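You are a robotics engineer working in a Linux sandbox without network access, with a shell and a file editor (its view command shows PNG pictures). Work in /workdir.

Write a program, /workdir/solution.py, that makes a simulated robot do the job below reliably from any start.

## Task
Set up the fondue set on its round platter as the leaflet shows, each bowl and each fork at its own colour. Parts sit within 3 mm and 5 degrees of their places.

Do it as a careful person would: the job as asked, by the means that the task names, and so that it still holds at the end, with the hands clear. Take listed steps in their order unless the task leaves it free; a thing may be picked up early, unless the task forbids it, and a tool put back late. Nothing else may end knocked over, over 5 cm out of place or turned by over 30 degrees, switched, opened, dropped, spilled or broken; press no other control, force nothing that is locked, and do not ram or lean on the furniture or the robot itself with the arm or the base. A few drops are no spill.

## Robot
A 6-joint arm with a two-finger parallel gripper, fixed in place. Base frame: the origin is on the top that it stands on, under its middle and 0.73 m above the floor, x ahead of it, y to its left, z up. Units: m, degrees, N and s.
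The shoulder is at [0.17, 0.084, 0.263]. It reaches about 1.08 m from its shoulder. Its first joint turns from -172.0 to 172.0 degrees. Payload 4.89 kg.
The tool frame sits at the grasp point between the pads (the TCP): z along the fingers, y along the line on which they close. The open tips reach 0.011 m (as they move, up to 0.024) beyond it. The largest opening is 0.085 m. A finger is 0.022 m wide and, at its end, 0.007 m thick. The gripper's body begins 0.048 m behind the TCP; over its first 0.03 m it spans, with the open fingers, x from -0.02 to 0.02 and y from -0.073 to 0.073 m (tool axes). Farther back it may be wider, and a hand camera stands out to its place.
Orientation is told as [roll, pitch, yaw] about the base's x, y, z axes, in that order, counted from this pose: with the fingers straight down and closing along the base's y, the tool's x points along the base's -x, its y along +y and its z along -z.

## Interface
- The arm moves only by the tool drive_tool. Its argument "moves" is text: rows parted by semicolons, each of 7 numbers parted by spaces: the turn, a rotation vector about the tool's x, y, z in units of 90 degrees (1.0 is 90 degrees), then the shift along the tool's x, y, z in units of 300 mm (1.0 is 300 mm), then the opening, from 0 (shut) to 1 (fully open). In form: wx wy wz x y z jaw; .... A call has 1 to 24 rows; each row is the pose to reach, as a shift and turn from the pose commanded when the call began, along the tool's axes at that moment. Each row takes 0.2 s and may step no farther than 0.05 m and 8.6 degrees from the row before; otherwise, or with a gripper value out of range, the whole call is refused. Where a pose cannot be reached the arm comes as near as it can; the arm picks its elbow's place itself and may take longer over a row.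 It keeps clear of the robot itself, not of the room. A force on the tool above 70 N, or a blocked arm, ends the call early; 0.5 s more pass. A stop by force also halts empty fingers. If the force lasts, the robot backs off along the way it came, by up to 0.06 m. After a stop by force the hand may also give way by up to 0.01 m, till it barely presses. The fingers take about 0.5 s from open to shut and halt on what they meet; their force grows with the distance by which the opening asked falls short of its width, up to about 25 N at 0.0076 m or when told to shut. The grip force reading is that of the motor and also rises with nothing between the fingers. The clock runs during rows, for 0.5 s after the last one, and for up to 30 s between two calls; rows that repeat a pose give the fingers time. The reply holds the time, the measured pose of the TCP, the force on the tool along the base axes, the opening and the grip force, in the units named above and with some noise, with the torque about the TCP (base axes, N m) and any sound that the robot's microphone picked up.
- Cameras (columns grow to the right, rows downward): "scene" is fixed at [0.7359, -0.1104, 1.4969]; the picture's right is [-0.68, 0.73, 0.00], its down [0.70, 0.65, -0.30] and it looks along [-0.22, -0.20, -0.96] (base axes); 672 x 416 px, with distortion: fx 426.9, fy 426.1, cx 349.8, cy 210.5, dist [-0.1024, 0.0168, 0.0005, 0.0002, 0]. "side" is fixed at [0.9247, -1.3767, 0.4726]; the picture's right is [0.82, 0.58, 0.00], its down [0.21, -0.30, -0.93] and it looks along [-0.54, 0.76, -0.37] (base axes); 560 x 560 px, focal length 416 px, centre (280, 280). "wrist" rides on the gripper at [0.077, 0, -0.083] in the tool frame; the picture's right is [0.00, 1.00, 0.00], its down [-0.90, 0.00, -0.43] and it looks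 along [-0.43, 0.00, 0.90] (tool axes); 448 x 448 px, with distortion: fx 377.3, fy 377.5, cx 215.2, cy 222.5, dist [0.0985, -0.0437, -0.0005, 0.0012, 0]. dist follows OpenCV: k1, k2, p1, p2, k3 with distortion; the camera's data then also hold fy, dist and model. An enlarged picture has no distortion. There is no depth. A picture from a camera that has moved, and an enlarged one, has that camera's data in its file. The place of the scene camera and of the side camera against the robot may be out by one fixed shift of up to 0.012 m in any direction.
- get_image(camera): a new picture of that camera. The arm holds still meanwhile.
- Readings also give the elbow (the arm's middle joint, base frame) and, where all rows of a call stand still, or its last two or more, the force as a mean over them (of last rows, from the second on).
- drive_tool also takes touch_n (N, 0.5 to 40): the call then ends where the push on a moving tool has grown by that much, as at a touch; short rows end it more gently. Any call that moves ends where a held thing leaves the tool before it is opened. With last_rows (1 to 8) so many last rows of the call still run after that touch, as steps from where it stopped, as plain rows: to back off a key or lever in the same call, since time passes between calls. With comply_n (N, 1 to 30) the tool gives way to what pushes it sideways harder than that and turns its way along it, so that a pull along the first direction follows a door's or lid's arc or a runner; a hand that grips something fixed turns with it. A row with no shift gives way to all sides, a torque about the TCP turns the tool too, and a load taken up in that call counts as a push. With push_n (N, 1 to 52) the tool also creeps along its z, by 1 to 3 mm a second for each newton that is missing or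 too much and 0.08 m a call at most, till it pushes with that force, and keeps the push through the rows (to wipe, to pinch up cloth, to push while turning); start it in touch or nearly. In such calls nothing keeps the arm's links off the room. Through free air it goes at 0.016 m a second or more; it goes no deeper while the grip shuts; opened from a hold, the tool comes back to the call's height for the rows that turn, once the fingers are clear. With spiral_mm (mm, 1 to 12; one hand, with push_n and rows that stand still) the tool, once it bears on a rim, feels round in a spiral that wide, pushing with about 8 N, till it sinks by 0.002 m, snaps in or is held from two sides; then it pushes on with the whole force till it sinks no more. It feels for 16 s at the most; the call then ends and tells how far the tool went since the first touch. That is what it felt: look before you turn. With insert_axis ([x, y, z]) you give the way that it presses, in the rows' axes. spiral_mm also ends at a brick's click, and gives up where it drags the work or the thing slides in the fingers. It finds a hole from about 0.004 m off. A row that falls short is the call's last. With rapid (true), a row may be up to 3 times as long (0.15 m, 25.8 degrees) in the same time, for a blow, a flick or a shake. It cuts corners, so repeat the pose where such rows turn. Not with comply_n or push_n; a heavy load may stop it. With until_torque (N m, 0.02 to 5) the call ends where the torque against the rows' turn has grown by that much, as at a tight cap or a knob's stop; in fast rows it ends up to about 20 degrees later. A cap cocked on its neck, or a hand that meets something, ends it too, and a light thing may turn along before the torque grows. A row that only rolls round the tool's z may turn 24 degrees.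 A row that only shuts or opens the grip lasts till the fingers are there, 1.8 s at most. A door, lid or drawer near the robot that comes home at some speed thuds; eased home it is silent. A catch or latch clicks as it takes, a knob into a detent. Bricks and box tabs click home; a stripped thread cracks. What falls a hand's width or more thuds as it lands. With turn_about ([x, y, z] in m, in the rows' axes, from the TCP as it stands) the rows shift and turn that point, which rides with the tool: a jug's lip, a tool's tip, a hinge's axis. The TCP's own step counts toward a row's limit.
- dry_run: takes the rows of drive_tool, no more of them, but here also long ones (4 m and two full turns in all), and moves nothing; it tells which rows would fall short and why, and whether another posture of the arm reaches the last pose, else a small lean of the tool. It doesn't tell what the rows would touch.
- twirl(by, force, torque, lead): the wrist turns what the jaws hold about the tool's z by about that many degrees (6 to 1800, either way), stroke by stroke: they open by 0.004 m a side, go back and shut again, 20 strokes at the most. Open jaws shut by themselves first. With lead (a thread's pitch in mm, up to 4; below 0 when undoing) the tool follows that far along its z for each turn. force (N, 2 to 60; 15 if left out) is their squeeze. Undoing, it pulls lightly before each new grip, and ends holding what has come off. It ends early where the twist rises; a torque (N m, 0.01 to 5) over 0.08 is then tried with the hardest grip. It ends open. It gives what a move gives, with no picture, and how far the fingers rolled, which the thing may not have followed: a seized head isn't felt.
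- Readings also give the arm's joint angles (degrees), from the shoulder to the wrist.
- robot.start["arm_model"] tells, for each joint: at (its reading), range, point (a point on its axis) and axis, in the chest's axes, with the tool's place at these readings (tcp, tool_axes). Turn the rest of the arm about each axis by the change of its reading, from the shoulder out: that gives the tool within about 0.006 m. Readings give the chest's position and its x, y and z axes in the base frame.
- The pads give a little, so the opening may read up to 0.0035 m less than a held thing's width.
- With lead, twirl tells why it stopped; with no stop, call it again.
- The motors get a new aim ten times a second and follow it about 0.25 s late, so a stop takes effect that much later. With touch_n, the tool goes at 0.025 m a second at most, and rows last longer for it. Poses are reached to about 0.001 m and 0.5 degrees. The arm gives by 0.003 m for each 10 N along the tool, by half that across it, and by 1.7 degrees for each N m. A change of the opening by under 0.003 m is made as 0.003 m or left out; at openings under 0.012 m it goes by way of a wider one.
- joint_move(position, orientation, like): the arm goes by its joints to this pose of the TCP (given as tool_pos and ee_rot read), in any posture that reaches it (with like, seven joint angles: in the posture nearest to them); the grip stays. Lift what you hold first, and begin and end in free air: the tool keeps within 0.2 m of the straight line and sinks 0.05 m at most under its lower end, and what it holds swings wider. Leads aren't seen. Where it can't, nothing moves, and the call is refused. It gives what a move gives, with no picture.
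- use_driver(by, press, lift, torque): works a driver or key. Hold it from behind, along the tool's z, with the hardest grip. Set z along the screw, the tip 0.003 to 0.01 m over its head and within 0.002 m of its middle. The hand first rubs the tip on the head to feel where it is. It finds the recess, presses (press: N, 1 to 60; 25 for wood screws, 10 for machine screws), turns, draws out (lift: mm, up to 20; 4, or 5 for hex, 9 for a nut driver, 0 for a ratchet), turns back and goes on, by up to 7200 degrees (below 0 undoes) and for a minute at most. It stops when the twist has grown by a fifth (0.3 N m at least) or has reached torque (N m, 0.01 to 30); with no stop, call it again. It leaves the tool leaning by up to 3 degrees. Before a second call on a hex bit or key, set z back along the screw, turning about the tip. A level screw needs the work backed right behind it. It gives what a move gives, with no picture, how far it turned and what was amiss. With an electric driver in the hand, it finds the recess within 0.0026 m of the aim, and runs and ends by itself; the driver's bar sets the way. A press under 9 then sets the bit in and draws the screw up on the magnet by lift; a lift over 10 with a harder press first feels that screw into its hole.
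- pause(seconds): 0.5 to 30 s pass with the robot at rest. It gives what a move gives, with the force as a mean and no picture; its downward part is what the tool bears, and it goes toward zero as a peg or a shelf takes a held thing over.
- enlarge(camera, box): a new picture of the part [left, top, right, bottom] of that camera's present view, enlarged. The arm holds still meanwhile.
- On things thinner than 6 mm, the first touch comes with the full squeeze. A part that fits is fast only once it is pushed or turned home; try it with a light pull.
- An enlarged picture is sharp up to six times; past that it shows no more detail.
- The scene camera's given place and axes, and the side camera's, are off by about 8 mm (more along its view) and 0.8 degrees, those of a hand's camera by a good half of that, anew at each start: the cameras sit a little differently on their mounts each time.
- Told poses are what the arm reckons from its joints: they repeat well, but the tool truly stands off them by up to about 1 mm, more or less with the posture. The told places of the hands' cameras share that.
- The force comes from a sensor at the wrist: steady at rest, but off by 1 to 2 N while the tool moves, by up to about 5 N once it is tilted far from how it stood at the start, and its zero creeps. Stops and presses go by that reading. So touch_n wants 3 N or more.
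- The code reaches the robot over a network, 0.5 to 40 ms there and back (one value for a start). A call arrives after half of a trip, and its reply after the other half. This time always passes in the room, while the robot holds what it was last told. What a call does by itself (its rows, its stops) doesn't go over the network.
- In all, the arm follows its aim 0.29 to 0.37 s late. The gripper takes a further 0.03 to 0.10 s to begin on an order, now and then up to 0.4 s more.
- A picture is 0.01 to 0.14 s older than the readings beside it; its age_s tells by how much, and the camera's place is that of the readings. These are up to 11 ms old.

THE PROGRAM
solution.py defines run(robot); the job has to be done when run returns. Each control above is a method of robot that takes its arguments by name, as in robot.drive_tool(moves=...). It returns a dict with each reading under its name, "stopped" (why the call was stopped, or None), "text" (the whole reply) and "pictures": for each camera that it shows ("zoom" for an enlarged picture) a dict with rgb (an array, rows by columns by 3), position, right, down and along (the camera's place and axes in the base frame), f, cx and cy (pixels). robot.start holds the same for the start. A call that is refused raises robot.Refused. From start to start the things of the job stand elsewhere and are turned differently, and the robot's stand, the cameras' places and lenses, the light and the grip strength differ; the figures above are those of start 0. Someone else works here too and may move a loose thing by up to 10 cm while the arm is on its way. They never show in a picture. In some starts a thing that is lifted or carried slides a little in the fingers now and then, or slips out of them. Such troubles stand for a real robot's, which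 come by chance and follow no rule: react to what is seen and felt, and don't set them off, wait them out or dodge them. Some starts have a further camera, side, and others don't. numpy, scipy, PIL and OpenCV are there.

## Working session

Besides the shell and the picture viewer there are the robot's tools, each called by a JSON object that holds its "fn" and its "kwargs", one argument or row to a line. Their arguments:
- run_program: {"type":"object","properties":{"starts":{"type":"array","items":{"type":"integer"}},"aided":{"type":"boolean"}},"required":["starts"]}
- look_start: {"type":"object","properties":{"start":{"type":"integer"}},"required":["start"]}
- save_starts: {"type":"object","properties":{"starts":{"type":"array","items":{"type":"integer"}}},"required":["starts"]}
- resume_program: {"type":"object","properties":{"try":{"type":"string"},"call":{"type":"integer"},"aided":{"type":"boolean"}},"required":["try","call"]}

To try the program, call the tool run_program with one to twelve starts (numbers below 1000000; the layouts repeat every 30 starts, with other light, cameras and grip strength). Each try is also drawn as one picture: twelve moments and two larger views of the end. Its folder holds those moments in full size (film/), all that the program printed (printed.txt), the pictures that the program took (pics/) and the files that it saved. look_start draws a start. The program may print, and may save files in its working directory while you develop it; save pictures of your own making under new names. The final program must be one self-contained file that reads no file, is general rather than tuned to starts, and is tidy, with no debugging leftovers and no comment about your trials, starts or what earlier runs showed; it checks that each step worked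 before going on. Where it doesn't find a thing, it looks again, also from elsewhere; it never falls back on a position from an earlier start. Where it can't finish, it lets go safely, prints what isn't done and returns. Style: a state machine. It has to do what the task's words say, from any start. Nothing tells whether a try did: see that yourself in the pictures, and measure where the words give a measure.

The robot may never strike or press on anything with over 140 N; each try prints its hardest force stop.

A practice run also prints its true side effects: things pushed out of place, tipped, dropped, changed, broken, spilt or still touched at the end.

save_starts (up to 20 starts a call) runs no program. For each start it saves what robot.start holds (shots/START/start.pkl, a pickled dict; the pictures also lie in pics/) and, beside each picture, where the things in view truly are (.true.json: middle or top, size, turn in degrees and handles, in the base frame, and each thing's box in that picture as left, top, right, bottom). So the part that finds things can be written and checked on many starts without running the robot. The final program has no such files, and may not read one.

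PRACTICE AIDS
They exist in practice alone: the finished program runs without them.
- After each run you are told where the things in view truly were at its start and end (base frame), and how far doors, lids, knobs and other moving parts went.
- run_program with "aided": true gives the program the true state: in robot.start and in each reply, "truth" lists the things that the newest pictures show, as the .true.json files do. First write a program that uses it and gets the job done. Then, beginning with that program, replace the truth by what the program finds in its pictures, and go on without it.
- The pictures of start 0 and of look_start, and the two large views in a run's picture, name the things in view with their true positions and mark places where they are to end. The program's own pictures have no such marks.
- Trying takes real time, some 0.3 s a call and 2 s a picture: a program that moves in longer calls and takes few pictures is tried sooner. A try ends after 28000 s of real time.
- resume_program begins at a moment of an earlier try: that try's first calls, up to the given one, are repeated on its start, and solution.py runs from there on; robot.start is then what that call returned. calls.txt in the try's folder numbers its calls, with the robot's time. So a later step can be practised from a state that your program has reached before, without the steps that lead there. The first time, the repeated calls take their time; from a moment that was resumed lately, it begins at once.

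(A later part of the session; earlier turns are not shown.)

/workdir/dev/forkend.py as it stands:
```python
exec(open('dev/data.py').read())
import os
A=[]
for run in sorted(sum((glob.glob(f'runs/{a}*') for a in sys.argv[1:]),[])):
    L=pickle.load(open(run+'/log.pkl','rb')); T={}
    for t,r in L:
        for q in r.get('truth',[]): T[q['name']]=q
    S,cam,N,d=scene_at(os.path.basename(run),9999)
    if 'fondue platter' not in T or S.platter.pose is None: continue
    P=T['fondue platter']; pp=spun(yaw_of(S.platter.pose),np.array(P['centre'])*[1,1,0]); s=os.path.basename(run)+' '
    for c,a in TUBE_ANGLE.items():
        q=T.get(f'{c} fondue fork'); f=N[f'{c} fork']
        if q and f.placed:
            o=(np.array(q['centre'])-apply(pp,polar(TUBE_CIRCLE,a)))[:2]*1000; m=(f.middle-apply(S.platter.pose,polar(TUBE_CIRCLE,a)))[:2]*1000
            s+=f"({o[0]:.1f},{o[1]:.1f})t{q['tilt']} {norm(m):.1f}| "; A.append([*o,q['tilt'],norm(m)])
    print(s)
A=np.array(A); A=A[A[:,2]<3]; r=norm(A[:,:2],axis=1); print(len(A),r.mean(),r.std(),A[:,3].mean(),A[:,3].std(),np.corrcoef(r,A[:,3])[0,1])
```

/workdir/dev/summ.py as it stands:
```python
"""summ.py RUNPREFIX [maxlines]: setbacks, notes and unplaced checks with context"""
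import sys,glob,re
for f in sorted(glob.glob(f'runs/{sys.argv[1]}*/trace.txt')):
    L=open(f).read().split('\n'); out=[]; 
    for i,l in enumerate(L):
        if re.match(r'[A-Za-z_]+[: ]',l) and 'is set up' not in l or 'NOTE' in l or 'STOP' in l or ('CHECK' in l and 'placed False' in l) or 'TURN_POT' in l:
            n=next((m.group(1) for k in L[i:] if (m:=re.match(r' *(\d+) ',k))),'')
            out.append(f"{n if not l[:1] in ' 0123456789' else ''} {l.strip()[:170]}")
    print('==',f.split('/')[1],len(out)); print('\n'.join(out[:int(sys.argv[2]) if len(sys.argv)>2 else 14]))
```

{"fn": "run_program", "kwargs": {
  "starts": [121,122,123,124,125,126,127,128,129,130,131,132],
  "aided": true
}}

```text
start 121: the program ran to its end; ended at 831 s after 514 calls; force stops 0; side effects: none; picture: runs/031_start121/film.png
truly, at the start (base frame, m): fondue platter middle [0.266, -0.47, 0.041], turned 90.0 degrees; spirit burner middle [0.385, -0.264, 0.023], turned 89.0 degrees; burner top middle [0.298, -0.263, 0.02], turned 89.0 degrees; iron pot stand middle [0.457, -0.727, 0.049], turned -102.0 degrees; fondue pot middle [0.111, -0.835, 0.05], turned 166.0 degrees; splash ring middle [0.369, -0.926, 0.022], turned 71.0 degrees; red sauce bowl middle [0.3, -0.111, 0.026], turned 89.0 degrees; red fondue fork middle [0.192, -0.167, 0.123], turned 89.0 degrees; yellow sauce bowl middle [0.387, -0.188, 0.026], turned 89.0 degrees; yellow fondue fork middle [0.194, -0.047, 0.123], turned 89.0 degrees; green sauce bowl middle [0.267, -0.017, 0.026], turned -152.0 degrees; green fondue fork middle [0.19, -0.247, 0.123], turned 89.0 degrees; blue sauce bowl middle [0.417, -0.02, 0.026], turned -137.0 degrees; blue fondue fork middle [0.193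, -0.087, 0.123], turned 89.0 degrees; white sauce bowl middle [0.388, -0.112, 0.026], turned 89.0 degrees; white fondue fork middle [0.192, -0.127, 0.123], turned 89.0 degrees
truly, at the end (base frame, m): fondue platter middle [0.266, -0.47, 0.041], turned 90.0 degrees; spirit burner middle [0.266, -0.47, 0.037], turned 105.0 degrees; burner top middle [0.266, -0.47, 0.057], turned 90.0 degrees; iron pot stand middle [0.266, -0.47, 0.066], turned -149.0 degrees; fondue pot middle [0.29, -0.428, 0.145], turned 61.0 degrees; splash ring middle [0.266, -0.47, 0.195], turned 90.0 degrees; red sauce bowl middle [0.158, -0.471, 0.04], turned 30.0 degrees; red fondue fork middle [0.159, -0.407, 0.137], turned 90.0 degrees; yellow sauce bowl middle [0.211, -0.377, 0.04], turned 16.0 degrees; yellow fondue fork middle [0.268, -0.344, 0.137], turned 90.0 degrees; green sauce bowl middle [0.319, -0.376, 0.04], turned 180.0 degrees; green fondue fork middle [0.372, -0.406, 0.137], turned 90.0 degrees; blue sauce bowl middle [0.374, -0.469, 0.04], turned -135.0 degrees; blue fondue fork middle [0.378, -0.532, 0.137], turned 90.0 degrees; white sauce bowl middle [0.32, -0.562, 0.04], turned 27.0 degrees; white fondue fork middle [0.27, -0.596, 0.137], turned 92.0 degrees
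undone: [] setbacks 0 calls 514 t 830.9

start 122: the program ran to its end; ended at 794 s after 532 calls; force stops 0; side effects: none; picture: runs/031_start122/film.png
truly, at the start (base frame, m): fondue platter middle [0.254, -0.482, 0.041], turned 86.0 degrees; spirit burner middle [0.394, -0.196, 0.023], turned 170.0 degrees; burner top middle [0.307, -0.264, 0.02], turned 90.0 degrees; iron pot stand middle [0.365, -0.739, 0.052], turned 92.0 degrees; fondue pot middle [0.135, -0.859, 0.05], turned 118.0 degrees; splash ring middle [0.384, -0.917, 0.022], turned 160.0 degrees; red sauce bowl middle [0.307, -0.112, 0.026], turned 90.0 degrees; red fondue fork middle [0.2, -0.17, 0.123], turned 90.0 degrees; yellow sauce bowl middle [0.497, -0.21, 0.018], turned 55.0 degrees; yellow fondue fork middle [0.199, -0.05, 0.123], turned 90.0 degrees; green sauce bowl middle [0.265, -0.013, 0.026], turned 139.0 degrees; green fondue fork middle [0.2, -0.25, 0.123], turned 90.0 degrees; blue sauce bowl middle [0.384, -0.041, 0.026], turned 89.0 degrees; blue fondue fork middle [0.199, -0.09, 0.123], turned 90.0 degrees; white sauce bowl middle [0.395, -0.112, 0.026], turned 90.0 degrees; white fondue fork middle [0.2, -0.13, 0.123], turned 90.0 degrees
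truly, at the end (base frame, m): fondue platter middle [0.254, -0.482, 0.041], turned 86.0 degrees; spirit burner middle [0.255, -0.482, 0.037], turned -178.0 degrees; burner top middle [0.254, -0.482, 0.057], turned 86.0 degrees; iron pot stand middle [0.254, -0.483, 0.066], turned 86.0 degrees; fondue pot middle [0.281, -0.443, 0.145], turned 56.0 degrees; splash ring middle [0.254, -0.483, 0.195], turned 146.0 degrees; red sauce bowl middle [0.147, -0.476, 0.04], turned 8.0 degrees; red fondue fork middle [0.147, -0.412, 0.137], turned 86.0 degrees; yellow sauce bowl middle [0.206, -0.386, 0.04], turned 23.0 degrees; yellow fondue fork middle [0.265, -0.357, 0.137], turned 87.0 degrees; green sauce bowl middle [0.314, -0.393, 0.04], turned 120.0 degrees; green fondue fork middle [0.37, -0.426, 0.137], turned 86.0 degrees; blue sauce bowl middle [0.362, -0.488, 0.04], turned 71.0 degrees; blue fondue fork middle [0.362, -0.552, 0.137], turned 87.0 degrees; white sauce bowl middle [0.303, -0.579, 0.04], turned 131.0 degrees; white fondue fork middle [0.249, -0.608, 0.137], turned 86.0 degrees
undone: [] setbacks 0 calls 532 t 794.3

start 123: the program ran to its end; ended at 869 s after 573 calls; force stops 0; side effects: none; picture: runs/031_start123/film.png
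truly, at the start (base frame, m): fondue platter middle [0.322, -0.47, 0.041], turned 91.0 degrees; spirit burner middle [0.431, -0.262, 0.023], turned 89.0 degrees; burner top middle [0.343, -0.261, 0.02], turned 89.0 degrees; iron pot stand middle [0.464, -0.771, 0.05], turned -6.0 degrees; fondue pot middle [0.188, -0.886, 0.051], turned -174.0 degrees; splash ring middle [0.415, -0.916, 0.022], turned 86.0 degrees; red sauce bowl middle [0.346, -0.109, 0.026], turned 89.0 degrees; red fondue fork middle [0.237, -0.165, 0.123], turned 89.0 degrees; yellow sauce bowl middle [0.432, -0.186, 0.026], turned 89.0 degrees; yellow fondue fork middle [0.239, -0.045, 0.123], turned 89.0 degrees; green sauce bowl middle [0.347, -0.033, 0.026], turned 89.0 degrees; green fondue fork middle [0.236, -0.245, 0.123], turned 89.0 degrees; blue sauce bowl middle [0.518, -0.064, 0.018], turned 108.0 degrees; blue fondue fork middle [0.239, -0.085, 0.123], turned 89.0 degrees; white sauce bowl middle [0.519, -0.153, 0.018], turned 95.0 degrees; white fondue fork middle [0.238, -0.125, 0.123], turned 89.0 degrees
truly, at the end (base frame, m): fondue platter middle [0.322, -0.47, 0.041], turned 91.0 degrees; spirit burner middle [0.322, -0.471, 0.037], turned 120.0 degrees; burner top middle [0.322, -0.47, 0.057], turned -180.0 degrees; iron pot stand middle [0.322, -0.47, 0.066], turned -29.0 degrees; fondue pot middle [0.345, -0.428, 0.145], turned 62.0 degrees; splash ring middle [0.322, -0.47, 0.195], turned 90.0 degrees; red sauce bowl middle [0.214, -0.472, 0.04], turned 29.0 degrees; red fondue fork middle [0.214, -0.408, 0.137], turned 94.0 degrees; yellow sauce bowl middle [0.267, -0.378, 0.04], turned 15.0 degrees; yellow fondue fork middle [0.323, -0.344, 0.137], turned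 84.0 degrees; green sauce bowl middle [0.375, -0.376, 0.04], turned 14.0 degrees; green fondue fork middle [0.433, -0.405, 0.137], turned 91.0 degrees; blue sauce bowl middle [0.43, -0.469, 0.04], turned 130.0 degrees; blue fondue fork middle [0.435, -0.532, 0.137], turned 91.0 degrees; white sauce bowl middle [0.377, -0.563, 0.04], turned 94.0 degrees; white fondue fork middle [0.321, -0.596, 0.137], turned 96.0 degrees
undone: [] setbacks 1 calls 573 t 868.7

start 124: the program ran to its end; ended at 1057 s after 643 calls; force stops 0; side effects: none; picture: runs/031_start124/film.png
truly, at the start (base frame, m): fondue platter middle [0.298, -0.475, 0.041], turned 88.0 degrees; spirit burner middle [0.443, -0.263, 0.023], turned 90.0 degrees; burner top middle [0.355, -0.263, 0.02], turned 90.0 degrees; iron pot stand middle [0.493, -0.718, 0.047], turned 178.0 degrees; fondue pot middle [0.188, -0.797, 0.051], turned 179.0 degrees; splash ring middle [0.461, -0.917, 0.022], turned 105.0 degrees; red sauce bowl middle [0.355, -0.111, 0.026], turned 90.0 degrees; red fondue fork middle [0.247, -0.17, 0.123], turned 90.0 degrees; yellow sauce bowl middle [0.443, -0.187, 0.026], turned 90.0 degrees; yellow fondue fork middle [0.247, -0.05, 0.123], turned 90.0 degrees; green sauce bowl middle [0.321, -0.021, 0.026], turned 132.0 degrees; green fondue fork middle [0.247, -0.25, 0.123], turned 90.0 degrees; blue sauce bowl middle [0.443, -0.035, 0.026], turned 90.0 degrees; blue fondue fork middle [0.247, -0.09, 0.123], turned 90.0 degrees; white sauce bowl middle [0.443, -0.111, 0.026], turned 90.0 degrees; white fondue fork middle [0.247, -0.13, 0.123], turned 90.0 degrees
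truly, at the end (base frame, m): fondue platter middle [0.298, -0.475, 0.041], turned 88.0 degrees; spirit burner middle [0.298, -0.476, 0.037], turned 118.0 degrees; burner top middle [0.299, -0.475, 0.057], turned 88.0 degrees; iron pot stand middle [0.298, -0.475, 0.066], turned -151.0 degrees; fondue pot middle [0.324, -0.435, 0.145], turned 57.0 degrees; splash ring middle [0.298, -0.475, 0.195], turned 88.0 degrees; red sauce bowl middle [0.19, -0.473, 0.04], turned 43.0 degrees; red fondue fork middle [0.194, -0.41, 0.137], turned 80.0 degrees; yellow sauce bowl middle [0.247, -0.381, 0.04], turned 13.0 degrees; yellow fondue fork middle [0.267, -0.037, 0.123], turned 83.0 degrees; green sauce bowl middle [0.355, -0.384, 0.04], turned 117.0 degrees; green fondue fork middle [0.411, -0.416, 0.137], turned 87.0 degrees; blue sauce bowl middle [0.406, -0.479, 0.04], turned 88.0 degrees; blue fondue fork middle [0.262, -0.072, 0.123], turned 83.0 degrees; white sauce bowl middle [0.35, -0.571, 0.04], turned 28.0 degrees; white fondue fork middle [0.297, -0.601, 0.137], turned 88.0 degrees
undone: ['blue fork', 'yellow fork'] setbacks 40 calls 643 t 1057.2

start 125: the program ran to its end; ended at 852 s after 534 calls; force stops 0; side effects: none; picture: runs/031_start125/film.png
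truly, at the start (base frame, m): fondue platter middle [0.301, -0.483, 0.041], turned 86.0 degrees; spirit burner middle [0.531, -0.201, 0.015], turned 21.0 degrees; burner top middle [0.355, -0.263, 0.02], turned 90.0 degrees; iron pot stand middle [0.502, -0.759, 0.047], turned 40.0 degrees; fondue pot middle [0.167, -0.821, 0.051], turned 173.0 degrees; splash ring middle [0.432, -0.934, 0.022], turned 5.0 degrees; red sauce bowl middle [0.333, -0.109, 0.026], turned 179.0 degrees; red fondue fork middle [0.247, -0.17, 0.123], turned 90.0 degrees; yellow sauce bowl middle [0.443, -0.187, 0.026], turned 90.0 degrees; yellow fondue fork middle [0.246, -0.05, 0.123], turned 90.0 degrees; green sauce bowl middle [0.355, -0.035, 0.026], turned 90.0 degrees; green fondue fork middle [0.247, -0.25, 0.123], turned 90.0 degrees; blue sauce bowl middle [0.462, -0.019, 0.026], turned 73.0 degrees; blue fondue fork middle [0.247, -0.09, 0.123], turned 90.0 degrees; white sauce bowl middle [0.463, -0.109, 0.026], turned -82.0 degrees; white fondue fork middle [0.247, -0.13, 0.123], turned 90.0 degrees
truly, at the end (base frame, m): fondue platter middle [0.252, -0.521, 0.041], turned 86.0 degrees; spirit burner middle [0.252, -0.521, 0.037], turned 18.0 degrees; burner top middle [0.251, -0.521, 0.057], turned 87.0 degrees; iron pot stand middle [0.252, -0.521, 0.066], turned 87.0 degrees; fondue pot middle [0.278, -0.481, 0.145], turned 57.0 degrees; splash ring middle [0.253, -0.521, 0.195], turned -93.0 degrees; red sauce bowl middle [0.144, -0.513, 0.04], turned 101.0 degrees; red fondue fork middle [0.149, -0.451, 0.137], turned 87.0 degrees; yellow sauce bowl middle [0.204, -0.424, 0.04], turned 87.0 degrees; yellow fondue fork middle [0.262, -0.395, 0.137], turned 87.0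 degrees; green sauce bowl middle [0.311, -0.431, 0.04], turned 12.0 degrees; green fondue fork middle [0.366, -0.465, 0.137], turned 86.0 degrees; blue sauce bowl middle [0.36, -0.528, 0.04], turned 70.0 degrees; blue fondue fork middle [0.359, -0.59, 0.137], turned 86.0 degrees; white sauce bowl middle [0.3, -0.617, 0.04], turned -26.0 degrees; white fondue fork middle [0.241, -0.646, 0.137], turned 87.0 degrees
undone: [] setbacks 0 calls 534 t 852.3

start 126: the program ran to its end; ended at 877 s after 560 calls; force stops 0; side effects: none; picture: runs/031_start126/film.png
truly, at the start (base frame, m): fondue platter middle [0.249, -0.467, 0.041], turned 90.0 degrees; spirit burner middle [0.395, -0.264, 0.023], turned 90.0 degrees; burner top middle [0.307, -0.264, 0.02], turned 90.0 degrees; iron pot stand middle [0.382, -0.732, 0.052], turned 90.0 degrees; fondue pot middle [0.157, -0.851, 0.05], turned 113.0 degrees; splash ring middle [0.436, -0.886, 0.022], turned 178.0 degrees; red sauce bowl middle [0.307, -0.112, 0.026], turned 90.0 degrees; red fondue fork middle [0.2, -0.17, 0.123], turned 90.0 degrees; yellow sauce bowl middle [0.455, -0.175, 0.022], turned -121.0 degrees; yellow fondue fork middle [0.2, -0.05, 0.123], turned 90.0 degrees; green sauce bowl middle [0.262, -0.018, 0.026], turned 91.0 degrees; green fondue fork middle [0.2, -0.25, 0.123], turned 90.0 degrees; blue sauce bowl middle [0.389, -0.065, 0.026], turned -16.0 degrees; blue fondue fork middle [0.2, -0.09, 0.123], turned 90.0 degrees; white sauce bowl middle [0.477, -0.082, 0.018], turned -19.0 degrees; white fondue fork middle [0.2, -0.13, 0.123], turned 90.0 degrees
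truly, at the end (base frame, m): fondue platter middle [0.249, -0.467, 0.041], turned 90.0 degrees; spirit burner middle [0.249, -0.468, 0.037], turned 75.0 degrees; burner top middle [0.25, -0.467, 0.057], turned 135.0 degrees; iron pot stand middle [0.25, -0.467, 0.066], turned 90.0 degrees; fondue pot middle [0.274, -0.425, 0.145], turned 61.0 degrees; splash ring middle [0.25, -0.467, 0.195], turned 151.0 degrees; red sauce bowl middle [0.141, -0.468, 0.04], turned 31.0 degrees; red fondue fork middle [0.14, -0.405, 0.137], turned 91.0 degrees; yellow sauce bowl middle [0.194, -0.373, 0.04], turned -76.0 degrees; yellow fondue fork middle [0.245, -0.341, 0.137], turned 90.0 degrees; green sauce bowl middle [0.303, -0.374, 0.04], turned 77.0 degrees; green fondue fork middle [0.361, -0.403, 0.137], turned 90.0 degrees; blue sauce bowl middle [0.357, -0.466, 0.04], turned 15.0 degrees; blue fondue fork middle [0.361, -0.529, 0.137], turned 90.0 degrees; white sauce bowl middle [0.304, -0.561, 0.04], turned -3.0 degrees; white fondue fork middle [0.253, -0.593, 0.137], turned 90.0 degrees
undone: [] setbacks 0 calls 560 t 877.0

start 127: the program ran to its end; ended at 982 s after 612 calls; force stops 0; side effects: none; picture: runs/031_start127/film.png
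truly, at the start (base frame, m): fondue platter middle [0.268, -0.474, 0.041], turned 87.0 degrees; spirit burner middle [0.475, -0.131, 0.015], turned -75.0 degrees; burner top middle [0.307, -0.264, 0.02], turned 90.0 degrees; iron pot stand middle [0.372, -0.751, 0.052], turned 91.0 degrees; fondue pot middle [0.214, -0.813, 0.05], turned 91.0 degrees; splash ring middle [0.374, -0.912, 0.022], turned 91.0 degrees; red sauce bowl middle [0.307, -0.112, 0.026], turned 90.0 degrees; red fondue fork middle [0.2, -0.17, 0.123], turned 90.0 degrees; yellow sauce bowl middle [0.395, -0.188, 0.026], turned 90.0 degrees; yellow fondue fork middle [0.2, -0.05, 0.123], turned 90.0 degrees; green sauce bowl middle [0.278, -0.022, 0.026], turned 74.0 degrees; green fondue fork middle [0.2, -0.25, 0.123], turned 90.0 degrees; blue sauce bowl middle [0.395, -0.036, 0.026], turned 90.0 degrees; blue fondue fork middle [0.2, -0.09, 0.123], turned 90.0 degrees; white sauce bowl middle [0.395, -0.112, 0.026], turned 90.0 degrees; white fondue fork middle [0.2, -0.13, 0.123], turned 90.0 degrees
truly, at the end (base frame, m): fondue platter middle [0.268, -0.474, 0.041], turned 87.0 degrees; spirit burner middle [0.269, -0.474, 0.037], turned -92.0 degrees; burner top middle [0.269, -0.474, 0.057], turned 87.0 degrees; iron pot stand middle [0.269, -0.474, 0.066], turned 87.0 degrees; fondue pot middle [0.295, -0.434, 0.145], turned 56.0 degrees; splash ring middle [0.268, -0.475, 0.195], turned 88.0 degrees; red sauce bowl middle [0.161, -0.469, 0.04], turned 13.0 degrees; red fondue fork middle [0.165, -0.406, 0.137], turned 88.0 degrees; yellow sauce bowl middle [0.219, -0.379, 0.04], turned 12.0 degrees; yellow fondue fork middle [0.277, -0.348, 0.137], turned 88.0 degrees;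 green sauce bowl middle [0.327, -0.383, 0.04], turned 57.0 degrees; green fondue fork middle [0.383, -0.416, 0.137], turned 88.0 degrees; blue sauce bowl middle [0.376, -0.479, 0.04], turned 88.0 degrees; blue fondue fork middle [0.377, -0.542, 0.137], turned 87.0 degrees; white sauce bowl middle [0.318, -0.571, 0.04], turned 132.0 degrees; white fondue fork middle [0.266, -0.6, 0.137], turned 88.0 degrees
undone: [] setbacks 0 calls 612 t 981.6

start 128: the program ran to its end; ended at 1027 s after 629 calls; force stops 0; side effects: none; picture: runs/031_start128/film.png
truly, at the start (base frame, m): fondue platter middle [0.248, -0.483, 0.041], turned 92.0 degrees; spirit burner middle [0.395, -0.264, 0.023], turned 90.0 degrees; burner top middle [0.482, -0.186, 0.012], turned -5.0 degrees; iron pot stand middle [0.35, -0.756, 0.052], turned 95.0 degrees; fondue pot middle [0.171, -0.867, 0.05], turned -99.0 degrees; splash ring middle [0.394, -0.922, 0.022], turned 132.0 degrees; red sauce bowl middle [0.307, -0.112, 0.026], turned 90.0 degrees; red fondue fork middle [0.2, -0.17, 0.123], turned 90.0 degrees; yellow sauce bowl middle [0.395, -0.188, 0.026], turned 90.0 degrees; yellow fondue fork middle [0.2, -0.05, 0.123], turned 90.0 degrees; green sauce bowl middle [0.307, -0.036, 0.026], turned 90.0 degrees; green fondue fork middle [0.2, -0.25, 0.123], turned 90.0 degrees; blue sauce bowl middle [0.406, -0.018, 0.026], turned -167.0 degrees; blue fondue fork middle [0.2, -0.09, 0.123], turned 90.0 degrees; white sauce bowl middle [0.395, -0.112, 0.026], turned 90.0 degrees; white fondue fork middle [0.2, -0.13, 0.123], turned 90.0 degrees
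truly, at the end (base frame, m): fondue platter middle [0.248, -0.483, 0.041], turned 92.0 degrees; spirit burner middle [0.248, -0.483, 0.037], turned 93.0 degrees; burner top middle [0.249, -0.484, 0.057], turned 2.0 degrees; iron pot stand middle [0.249, -0.483, 0.066], turned 92.0 degrees; fondue pot middle [0.271, -0.441, 0.145], turned 62.0 degrees; splash ring middle [0.249, -0.484, 0.195], turned 92.0 degrees; red sauce bowl middle [0.141, -0.488, 0.04], turned 33.0 degrees; red fondue fork middle [0.133, -0.425, 0.137], turned 99.0 degrees; yellow sauce bowl middle [0.19, -0.392, 0.04], turned 94.0 degrees; yellow fondue fork middle [0.246, -0.357, 0.137], turned 93.0 degrees; green sauce bowl middle [0.299, -0.388, 0.04], turned 18.0 degrees; green fondue fork middle [0.358, -0.416, 0.137], turned 91.0 degrees; blue sauce bowl middle [0.357, -0.479, 0.04], turned -180.0 degrees; blue fondue fork middle [0.363, -0.542, 0.137], turned 92.0 degrees; white sauce bowl middle [0.306, -0.574, 0.04], turned 138.0 degrees; white fondue fork middle [0.256, -0.609, 0.137], turned 91.0 degrees
undone: [] setbacks 0 calls 629 t 1027.4

start 129: the program ran to its end; ended at 956 s after 601 calls; force stops 0; side effects: none; picture: runs/031_start129/film.png
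truly, at the start (base frame, m): fondue platter middle [0.308, -0.43, 0.041], turned 95.0 degrees; spirit burner middle [0.443, -0.213, 0.023], turned 90.0 degrees; burner top middle [0.355, -0.213, 0.02], turned 90.0 degrees; iron pot stand middle [0.42, -0.698, 0.052], turned 91.0 degrees; fondue pot middle [0.207, -0.824, 0.051], turned -111.0 degrees; splash ring middle [0.474, -0.874, 0.022], turned -93.0 degrees; red sauce bowl middle [0.355, -0.061, 0.026], turned 90.0 degrees; red fondue fork middle [0.247, -0.12, 0.123], turned 90.0 degrees; yellow sauce bowl middle [0.443, -0.137, 0.026], turned 90.0 degrees; yellow fondue fork middle [0.247, 0.0, 0.123], turned 90.0 degrees; green sauce bowl middle [0.355, 0.015, 0.026], turned 90.0 degrees; green fondue fork middle [0.247, -0.2, 0.123], turned 90.0 degrees; blue sauce bowl middle [0.458, 0.039, 0.026], turned -100.0 degrees; blue fondue fork middle [0.247, -0.04, 0.123], turned 90.0 degrees; white sauce bowl middle [0.547, -0.101, 0.018], turned 140.0 degrees; white fondue fork middle [0.247, -0.08, 0.123], turned 90.0 degrees
truly, at the end (base frame, m): fondue platter middle [0.308, -0.43, 0.041], turned 95.0 degrees; spirit burner middle [0.308, -0.43, 0.037], turned 107.0 degrees; burner top middle [0.308, -0.429, 0.057], turned 95.0 degrees; iron pot stand middle [0.308, -0.43, 0.066], turned 95.0 degrees; fondue pot middle [0.327, -0.387, 0.145], turned 66.0 degrees; splash ring middle [0.308, -0.43, 0.195], turned -145.0 degrees; red sauce bowl middle [0.201, -0.44, 0.04], turned 36.0 degrees; red fondue fork middle [0.191, -0.377, 0.137], turned 95.0 degrees; yellow sauce bowl middle [0.246, -0.341, 0.04], turned -25.0 degrees; yellow fondue fork middle [0.3, -0.304, 0.137], turned 96.0 degrees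; green sauce bowl middle [0.354, -0.333, 0.04], turned 21.0 degrees; green fondue fork middle [0.414, -0.358, 0.137], turned 95.0 degrees; blue sauce bowl middle [0.415, -0.421, 0.04], turned -153.0 degrees; blue fondue fork middle [0.419, -0.484, 0.137], turned 97.0 degrees; white sauce bowl middle [0.369, -0.518, 0.04], turned 176.0 degrees; white fondue fork middle [0.322, -0.555, 0.137], turned 94.0 degrees
undone: [] setbacks 0 calls 601 t 956.0

start 130: the program ran to its end; ended at 1019 s after 657 calls; force stops 0; side effects: none; picture: runs/031_start130/film.png
truly, at the start (base frame, m): fondue platter middle [0.307, -0.483, 0.041], turned 92.0 degrees; spirit burner middle [0.443, -0.263, 0.023], turned 90.0 degrees; burner top middle [0.524, -0.193, 0.012], turned -109.0 degrees; iron pot stand middle [0.431, -0.737, 0.052], turned 92.0 degrees; fondue pot middle [0.213, -0.85, 0.051], turned -79.0 degrees; splash ring middle [0.436, -0.898, 0.022], turned 92.0 degrees; red sauce bowl middle [0.355, -0.111, 0.026], turned 90.0 degrees; red fondue fork middle [0.247, -0.17, 0.123], turned 90.0 degrees; yellow sauce bowl middle [0.443, -0.187, 0.026], turned 90.0 degrees; yellow fondue fork middle [0.247, -0.05, 0.123], turned 90.0 degrees; green sauce bowl middle [0.307, -0.028, 0.026], turned -27.0 degrees; green fondue fork middle [0.247, -0.25, 0.123], turned 90.0 degrees; blue sauce bowl middle [0.491, -0.026, 0.024], turned -82.0 degrees; blue fondue fork middle [0.247, -0.09, 0.123], turned 90.0 degrees; white sauce bowl middle [0.443, -0.111, 0.026], turned 90.0 degrees; white fondue fork middle [0.247, -0.13, 0.123], turned 90.0 degrees
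truly, at the end (base frame, m): fondue platter middle [0.307, -0.483, 0.041], turned 92.0 degrees; spirit burner middle [0.307, -0.483, 0.037], turned 92.0 degrees; burner top middle [0.307, -0.483, 0.057], turned -87.0 degrees; iron pot stand middle [0.307, -0.484, 0.066], turned 92.0 degrees; fondue pot middle [0.329, -0.442, 0.145], turned 63.0 degrees; splash ring middle [0.307, -0.484, 0.195], turned 93.0 degrees; red sauce bowl middle [0.2, -0.488, 0.04], turned 14.0 degrees; red fondue fork middle [0.193, -0.425, 0.137], turned 93.0 degrees; yellow sauce bowl middle [0.249, -0.392, 0.04], turned 18.0 degrees; yellow fondue fork middle [0.305, -0.357, 0.137], turned 95.0 degrees; green sauce bowl middle [0.358, -0.388, 0.04], turned -54.0 degrees; green fondue fork middle [0.416, -0.416, 0.137], turned 92.0 degrees; blue sauce bowl middle [0.414, -0.479, 0.04], turned -110.0 degrees; blue fondue fork middle [0.422, -0.541, 0.137], turned 85.0 degrees; white sauce bowl middle [0.364, -0.574, 0.04], turned 41.0 degrees; white fondue fork middle [0.315, -0.609, 0.137], turned 92.0 degrees
undone: [] setbacks 4 calls 657 t 1018.8

start 131: the program ran to its end; ended at 997 s after 617 calls; force stops 0; side effects: none; picture: runs/031_start131/film.png
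truly, at the start (base frame, m): fondue platter middle [0.321, -0.473, 0.041], turned 90.0 degrees; spirit burner middle [0.432, -0.212, 0.023], turned -90.0 degrees; burner top middle [0.355, -0.263, 0.02], turned 90.0 degrees; iron pot stand middle [0.429, -0.758, 0.052], turned 83.0 degrees; fondue pot middle [0.232, -0.845, 0.051], turned -106.0 degrees; splash ring middle [0.469, -0.923, 0.022], turned -16.0 degrees; red sauce bowl middle [0.355, -0.111, 0.026], turned 90.0 degrees; red fondue fork middle [0.247, -0.17, 0.123], turned 90.0 degrees; yellow sauce bowl middle [0.527, -0.171, 0.018], turned -103.0 degrees; yellow fondue fork middle [0.247, -0.05, 0.123], turned 90.0 degrees; green sauce bowl middle [0.311, -0.028, 0.026], turned -159.0 degrees; green fondue fork middle [0.247, -0.25, 0.123], turned 90.0 degrees; blue sauce bowl middle [0.443, -0.035, 0.026], turned 90.0 degrees; blue fondue fork middle [0.247, -0.09, 0.123], turned 90.0 degrees; white sauce bowl middle [0.443, -0.111, 0.026], turned 90.0 degrees; white fondue fork middle [0.247, -0.13, 0.123], turned 90.0 degrees
truly, at the end (base frame, m): fondue platter middle [0.321, -0.473, 0.041], turned 90.0 degrees; spirit burner middle [0.32, -0.473, 0.037], turned -93.0 degrees; burner top middle [0.321, -0.473, 0.057], turned 90.0 degrees; iron pot stand middle [0.321, -0.473, 0.066], turned 90.0 degrees; fondue pot middle [0.344, -0.431, 0.145], turned 61.0 degrees; splash ring middle [0.321, -0.473, 0.195], turned 30.0 degrees; red sauce bowl middle [0.214, -0.474, 0.04], turned 30.0 degrees; red fondue fork middle [0.215, -0.41, 0.137], turned 89.0 degrees; yellow sauce bowl middle [0.267, -0.38, 0.04], turned -117.0 degrees; yellow fondue fork middle [0.324, -0.347, 0.137], turned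 90.0 degrees; green sauce bowl middle [0.376, -0.379, 0.04], turned -174.0 degrees; green fondue fork middle [0.433, -0.41, 0.137], turned 88.0 degrees; blue sauce bowl middle [0.429, -0.472, 0.04], turned 90.0 degrees; blue fondue fork middle [0.432, -0.537, 0.137], turned 83.0 degrees; white sauce bowl middle [0.376, -0.566, 0.04], turned 120.0 degrees; white fondue fork middle [0.324, -0.599, 0.137], turned 91.0 degrees
undone: [] setbacks 0 calls 617 t 997.4

start 132: the program ran to its end; ended at 858 s after 558 calls; force stops 0; side effects: none; picture: runs/031_start132/film.png
truly, at the start (base frame, m): fondue platter middle [0.268, -0.473, 0.041], turned 88.0 degrees; spirit burner middle [0.475, -0.194, 0.015], turned 97.0 degrees; burner top middle [0.307, -0.264, 0.02], turned 90.0 degrees; iron pot stand middle [0.44, -0.739, 0.049], turned -102.0 degrees; fondue pot middle [0.166, -0.782, 0.05], turned -87.0 degrees; splash ring middle [0.433, -0.92, 0.022], turned -16.0 degrees; red sauce bowl middle [0.307, -0.112, 0.026], turned 90.0 degrees; red fondue fork middle [0.2, -0.17, 0.123], turned 90.0 degrees; yellow sauce bowl middle [0.395, -0.188, 0.026], turned 90.0 degrees; yellow fondue fork middle [0.2, -0.05, 0.123], turned 90.0 degrees; green sauce bowl middle [0.262, -0.037, 0.026], turned -1.0 degrees; green fondue fork middle [0.2, -0.25, 0.123], turned 90.0 degrees; blue sauce bowl middle [0.433, -0.037, 0.026], turned 171.0 degrees; blue fondue fork middle [0.2, -0.09, 0.123], turned 90.0 degrees; white sauce bowl middle [0.395, -0.112, 0.026], turned 90.0 degrees; white fondue fork middle [0.2, -0.13, 0.123], turned 90.0 degrees
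truly, at the end (base frame, m): fondue platter middle [0.268, -0.473, 0.041], turned 88.0 degrees; spirit burner middle [0.268, -0.473, 0.037], turned 95.0 degrees; burner top middle [0.268, -0.473, 0.057], turned 88.0 degrees; iron pot stand middle [0.268, -0.473, 0.066], turned -151.0 degrees; fondue pot middle [0.292, -0.432, 0.145], turned 58.0 degrees; splash ring middle [0.268, -0.473, 0.195], turned -91.0 degrees; red sauce bowl middle [0.16, -0.47, 0.04], turned 28.0 degrees; red fondue fork middle [0.164, -0.407, 0.137], turned 86.0 degrees; yellow sauce bowl middle [0.216, -0.378, 0.04], turned 14.0 degrees; yellow fondue fork middle [0.274, -0.347, 0.137], turned 89.0 degrees; green sauce bowl middle [0.325, -0.382, 0.04], turned -16.0 degrees; green fondue fork middle [0.376, -0.413, 0.137], turned 87.0 degrees; blue sauce bowl middle [0.375, -0.476, 0.04], turned 140.0 degrees; blue fondue fork middle [0.377, -0.539, 0.137], turned 88.0 degrees; white sauce bowl middle [0.319, -0.568, 0.04], turned 133.0 degrees; white fondue fork middle [0.266, -0.599, 0.137], turned 88.0 degrees
undone: [] setbacks 0 calls 558 t 857.7
```

```bash
cd /workdir && cp -r src tmp/src_031 && python3 dev/summ.py 031 12 && python3 dev/forkend.py 031 && wc -l src/*.py
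```

```text
== 031_start121 1
 443 CHECK     cpu 0.8 white fork [ 265.3 -596.4   21.5] t2.7 gap 24.8 [vs truth [-1.2 -0.4 -0.6] y0.0 t2] err [10.3  0.6  2.7  0. ] placed False
== 031_start122 0

== 031_start123 2
27 GRASP: the blue bowl is not where it was seen
 411 CHECK     cpu 0.8 blue fork [ 432.1 -532.4   22.6] t4.5 gap 24.8 [vs truth [-1.  -0.   0.3] y0.0 t5] err [16.8  0.2  4.5  0. ] placed False
== 031_start124 17
 269 CHECK     cpu 1.0 pot [ 296.1 -480.5  107. ] t4.3 gap 26.1 [vs truth [ 1.2  0.3 -0.2] y-0.1 t4] err [3.2 4.3 4.3 0.6] placed False
 296 CHECK     cpu 1.0 pot [ 295.9 -480.5  106.6] t4.2 gap 26.4 [vs truth [ 0.4 -0.6 -0.5] y0.4 t4] err [3.1 4.  4.2 0.9] placed False
 379 CHECK     cpu 0.6 purple fork [ 187.8 -535.1   21.2] t2.5 gap 25.1  err [10.3  1.   2.5  0. ] placed False
 451 CHECK     cpu 0.8 white fork [ 295.7 -601.3   21.3] t4.3 gap 25.1 [vs truth [ 0.1 -0.3 -1. ] y0.0 t5] err [16.9  1.3  4.3  0. ] placed False
 465 CHECK     cpu 0.7 white fork [ 294.4 -601.2   21.2] t2.7 gap 25.1 [vs truth [-0.2  0.  -0.9] y0.0 t2] err [9.9 0.9 2.7 0. ] placed False
 479 CHECK     cpu 0.6 white fork [ 295.8 -601.2   21.3] t1.1 gap 25.1 [vs truth [ 0.1 -0.1 -0.7] y0.0 t1] err [5.  0.7 1.1 0. ] placed False
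 493 CHECK     cpu 0.6 white fork [ 296.3 -601.2   21. ] t0.9 gap 25.1 [vs truth [ 0.2  0.1 -1. ] y0.0 t1] err [5.  0.9 0.9 0. ] placed False
 538 CHECK     cpu 0.7 red fork [ 191.7 -409.4   21.2] t2.0 gap 25.1 [vs truth [ 0.7  0.1 -0.9] y0.0 t2] err [8.3 0.9 2.  0. ] placed False
558 APPROACH: there is no room to take hold of the blue fork
582 CHOOSE: there is no room to take hold of the blue fork or what is in its way
590 CHOOSE: there is no room to take hold of the blue fork or what is in its way
598 CHOOSE: there is no room to take hold of the blue fork or what is in its way
== 031_start125 0

== 031_start126 3
 303 CHECK     cpu 0.8 pot [ 250.7 -467.6  101.8] t0.0 gap 26.1 [vs truth [ 0.3 -0.2 -0.8] y0.9 t0] err [1.8 0.3 0.  1.3] placed False
 307 TURN_POT  cpu 0.2 pot [ 249.4 -467.4  102.4] t0.0 gap 66.0 [vs truth [-1.1 -0.6 -0.1] y-0.4 t0]
 429 CHECK     cpu 0.7 white fork [ 250.7 -593.5   21.8] t4.3 gap 25.1 [vs truth [-0.8 -0.4 -0.5] y0.0 t5] err [16.4  0.6  4.3  0. ] placed False
== 031_start127 6
 375 CHECK     cpu 0.7 green fork [ 378.  -415.1   22.6] t4.7 gap 24.8 [vs truth [-0.6  1.4  0.2] y0.0 t5] err [16.8  0.2  4.7  0. ] placed False
 389 CHECK     cpu 0.7 green fork [ 378.9 -415.9   22.6] t3.2 gap 24.8 [vs truth [-0.6 -0.   0.4] y0.0 t3] err [11.9  0.2  3.2  0. ] placed False
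 403 CHECK     cpu 0.7 green fork [ 377.4 -415.6   22.9] t4.8 gap 24.8 [vs truth [-1.   1.   0.5] y0.0 t5] err [16.9  0.1  4.8  0. ] placed False
 417 CHECK     cpu 0.7 green fork [ 378.7 -415.5   22.7] t3.3 gap 24.8 [vs truth [-0.8  0.9  0.5] y0.0 t3] err [12.2  0.2  3.3  0. ] placed False
 493 CHECK     cpu 0.7 red fork [ 162.5 -405.7   22.2] t1.2 gap 24.8 [vs truth [-1.1  0.1  0.2] y0.0 t1] err [5.5 0.1 1.2 0. ] placed False
 539 CHECK     cpu 0.7 blue fork [ 373.7 -542.    22.4] t1.3 gap 24.8 [vs truth [-1.6  0.1  0.4] y0.0 t1] err [5.1 0.3 1.3 0. ] placed False
== 031_start128 8
 291 CHECK     cpu 0.8 pot [ 249.6 -483.9  103.5] t0.1 gap 26.0 [vs truth [ 0.8 -0.8  0.9] y0.8 t0] err [0.5 0.8 0.1 1.3] placed False
 295 TURN_POT  cpu 0.2 pot [ 250.  -483.8  102.5] t0.0 gap 65.9 [vs truth [ 1.3 -0.3  0. ] y0.4 t0]
 365 CHECK     cpu 0.7 red fork [ 138.5 -426.4   22.3] t4.4 gap 24.8 [vs truth [-0.3 -0.9 -0. ] y0.0 t5] err [16.4  0.4  4.4  0. ] placed False
 379 CHECK     cpu 0.7 red fork [ 138.  -425.8   22.5] t3.1 gap 24.8 [vs truth [ 0.8 -0.9  0.3] y0.0 t3] err [11.8  0.1  3.1  0. ] placed False
 393 CHECK     cpu 0.7 red fork [ 137.7 -425.9   22.3] t2.8 gap 24.8 [vs truth [ 0.2 -0.7  0.2] y0.0 t3] err [10.6  0.   2.8  0. ] placed False
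 407 CHECK     cpu 0.7 red fork [ 137.5 -425.8   22.6] t2.4 gap 24.8 [vs truth [ 0.7 -1.3  0.5] y0.0 t2] err [9.5 0.2 2.4 0. ] placed False
 421 CHECK     cpu 0.7 red fork [ 137.3 -425.7   22.3] t1.3 gap 24.8 [vs truth [ 0.7 -1.3  0.3] y0.0 t1] err [5.1 0.3 1.3 0. ] placed False
 584 CHECK     cpu 0.6 purple fork [ 142.9 -551.6   22.7] t1.5 gap 24.8  err [6.3 0.7 1.5 0. ] placed False
== 031_start129 3
 378 CHECK     cpu 0.7 purple fork [ 204.8 -501.7   22.4] t4.4 gap 24.9  err [16.4  0.3  4.4  0. ] placed False
 392 CHECK     cpu 0.7 purple fork [ 204.3 -501.4   22.1] t1.0 gap 24.9  err [4.8 0.1 1.  0. ] placed False
 438 CHECK     cpu 0.7 green fork [ 410.1 -358.4   22.3] t1.2 gap 24.9 [vs truth [-1.5  0.3  0.3] y0.0 t1] err [4.9 0.2 1.2 0. ] placed False
== 031_start130 8
 STOP 186 stopped in row 5: the held thing left the tool; the commanded pose is now the measured one [1.0, 0.3, 0.9] [0.4048, -0.1856, 0.0853] 0.0019
185 LIFT: stopped in row 5: the held thing left the tool; the commanded pose is now the measured one
329 GRASP: the pot is not between the fingers
347 GRASP: the pot is not between the fingers
 STOP 402 stopped in row 5: the held thing left the tool; the commanded pose is now the measured one [0.1, -0.9, -0.4] [0.3913, -0.7583, 0.1725] 0.0
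 NOTE 402 heard thud
400 CARRY: stopped in row 5: the held thing left the tool; the commanded pose is now the measured one
 616 CHECK     cpu 0.6 purple fork [ 199.6 -549.7   22.2] t2.7 gap 24.8  err [10.1  0.1  2.7  0. ] placed False
== 031_start131 6
 382 CHECK     cpu 0.7 green fork [ 431.  -410.7   22.7] t1.5 gap 25.0 [vs truth [-0.1 -0.5  0.6] y0.0 t1] err [6.3 0.6 1.5 0. ] placed False
 490 CHECK     cpu 0.8 yellow fork [ 322.2 -348.3   22.5] t1.1 gap 25.0 [vs truth [ 0.3 -1.1  0.5] y0.0 t1] err [4.9 0.5 1.1 0. ] placed False
 534 CHECK     cpu 0.7 blue fork [ 431.  -536.5   22.4] t1.6 gap 25.0 [vs truth [ 0.2 -0.8  0.4] y0.0 t1] err [6.7 0.3 1.6 0. ] placed False
 548 CHECK     cpu 0.7 blue fork [ 430.5 -536.5   22.4] t2.4 gap 25.0 [vs truth [ 0.3 -1.2  0.3] y0.0 t2] err [9.6 0.2 2.4 0. ] placed False
 562 CHECK     cpu 0.7 blue fork [ 429.8 -536.2   22.5] t2.6 gap 25.0 [vs truth [-0.  -0.9  0.3] y0.0 t2] err [9.6 0.3 2.6 0. ] placed False
 576 CHECK     cpu 0.7 blue fork [ 431.1 -536.1   22.4] t1.9 gap 25.0 [vs truth [-0.1 -1.   0.3] y0.0 t2] err [8.1 0.3 1.9 0. ] placed False
== 031_start132 2
 303 CHECK     cpu 0.7 pot [ 267.3 -472.9  103.5] t0.0 gap 26.1 [vs truth [-0.6  0.4  1. ] y-0.0 t0] err [0.4 0.9 0.  1.3] placed False
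 307 TURN_POT  cpu 0.2 pot [ 267.9 -472.4  102.5] t0.0 gap 65.7 [vs truth [1.1 0.4 0. ] y0.3 t0]
031_start121 (2.4,1.2)t1 2.8| (2.8,-0.3)t1 3.3| (2.6,-0.2)t0 1.9| (3.2,0.3)t1 3.0| (-2.3,0.1)t1 3.5| 
031_start122 (-2.0,0.9)t1 2.3| (2.3,-0.5)t0 2.3| (3.0,-0.9)t0 2.4| (3.7,-0.5)t1 2.9| (3.7,-0.4)t1 4.1| 
031_start123 (1.7,0.5)t0 2.2| (-2.6,-0.3)t0 2.0| (3.3,-0.5)t1 3.0| (2.6,0.3)t1 3.1| (2.9,0.8)t1 1.6| 
031_start124 (3.1,-0.9)t1 4.1| (2.5,-0.3)t1 2.1| (2.4,-0.8)t1 2.3| 
031_start125 (2.1,1.1)t1 2.7| (-3.9,0.5)t1 2.7| (1.9,-0.1)t0 2.4| (2.9,0.5)t1 2.8| (1.8,-0.6)t0 3.3| 
031_start126 (0.6,0.4)t0 1.6| (2.5,-0.3)t1 3.0| (2.4,-0.4)t0 2.0| (-2.5,0.3)t1 3.3| (3.9,-0.1)t1 1.6| 
031_start127 (3.0,0.5)t1 2.9| (3.5,-0.4)t1 3.0| (3.0,-0.5)t1 2.4| (3.5,0.4)t1 2.7| (3.5,-0.1)t1 2.3| 
031_start128 (-3.5,-0.1)t1 3.1| (2.5,-0.4)t1 2.2| (3.5,-0.9)t1 2.7| (3.5,0.4)t1 3.0| (4.0,-0.5)t1 1.7| 
031_start129 (-3.2,-0.3)t0 2.4| (3.3,0.2)t1 2.7| (-2.8,-0.7)t1 3.1| (2.7,0.8)t1 2.6| (2.9,0.1)t1 4.3| 
031_start130 (-2.6,-0.3)t1 3.1| (2.8,-0.4)t1 2.9| (3.6,0.3)t1 3.5| (3.2,0.4)t1 2.7| (2.8,-0.3)t1 4.5| 
031_start131 (3.1,0.5)t1 3.3| (2.6,-0.3)t1 2.4| (1.9,-1.5)t1 1.8| (3.4,0.3)t1 2.9| (3.4,-0.2)t1 4.7| 
031_start132 (3.1,0.1)t1 3.4| (1.5,-0.3)t1 2.3| (1.9,-0.1)t1 2.1| (2.5,0.3)t1 2.8| (-2.6,0.2)t1 3.5| 
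58 2.865545294152967 0.628902606331169 2.7753434966349535 0.7008767431810508 0.2442309335252426
  107 src/a_geometry.py
  111 src/b_parts.py
  256 src/c_arm.py
   74 src/d_grasp.py
  158 src/e_shapes.py
  267 src/f_vision.py
  309 src/g_scene.py
  666 src/h_task.py
 1948 total
```

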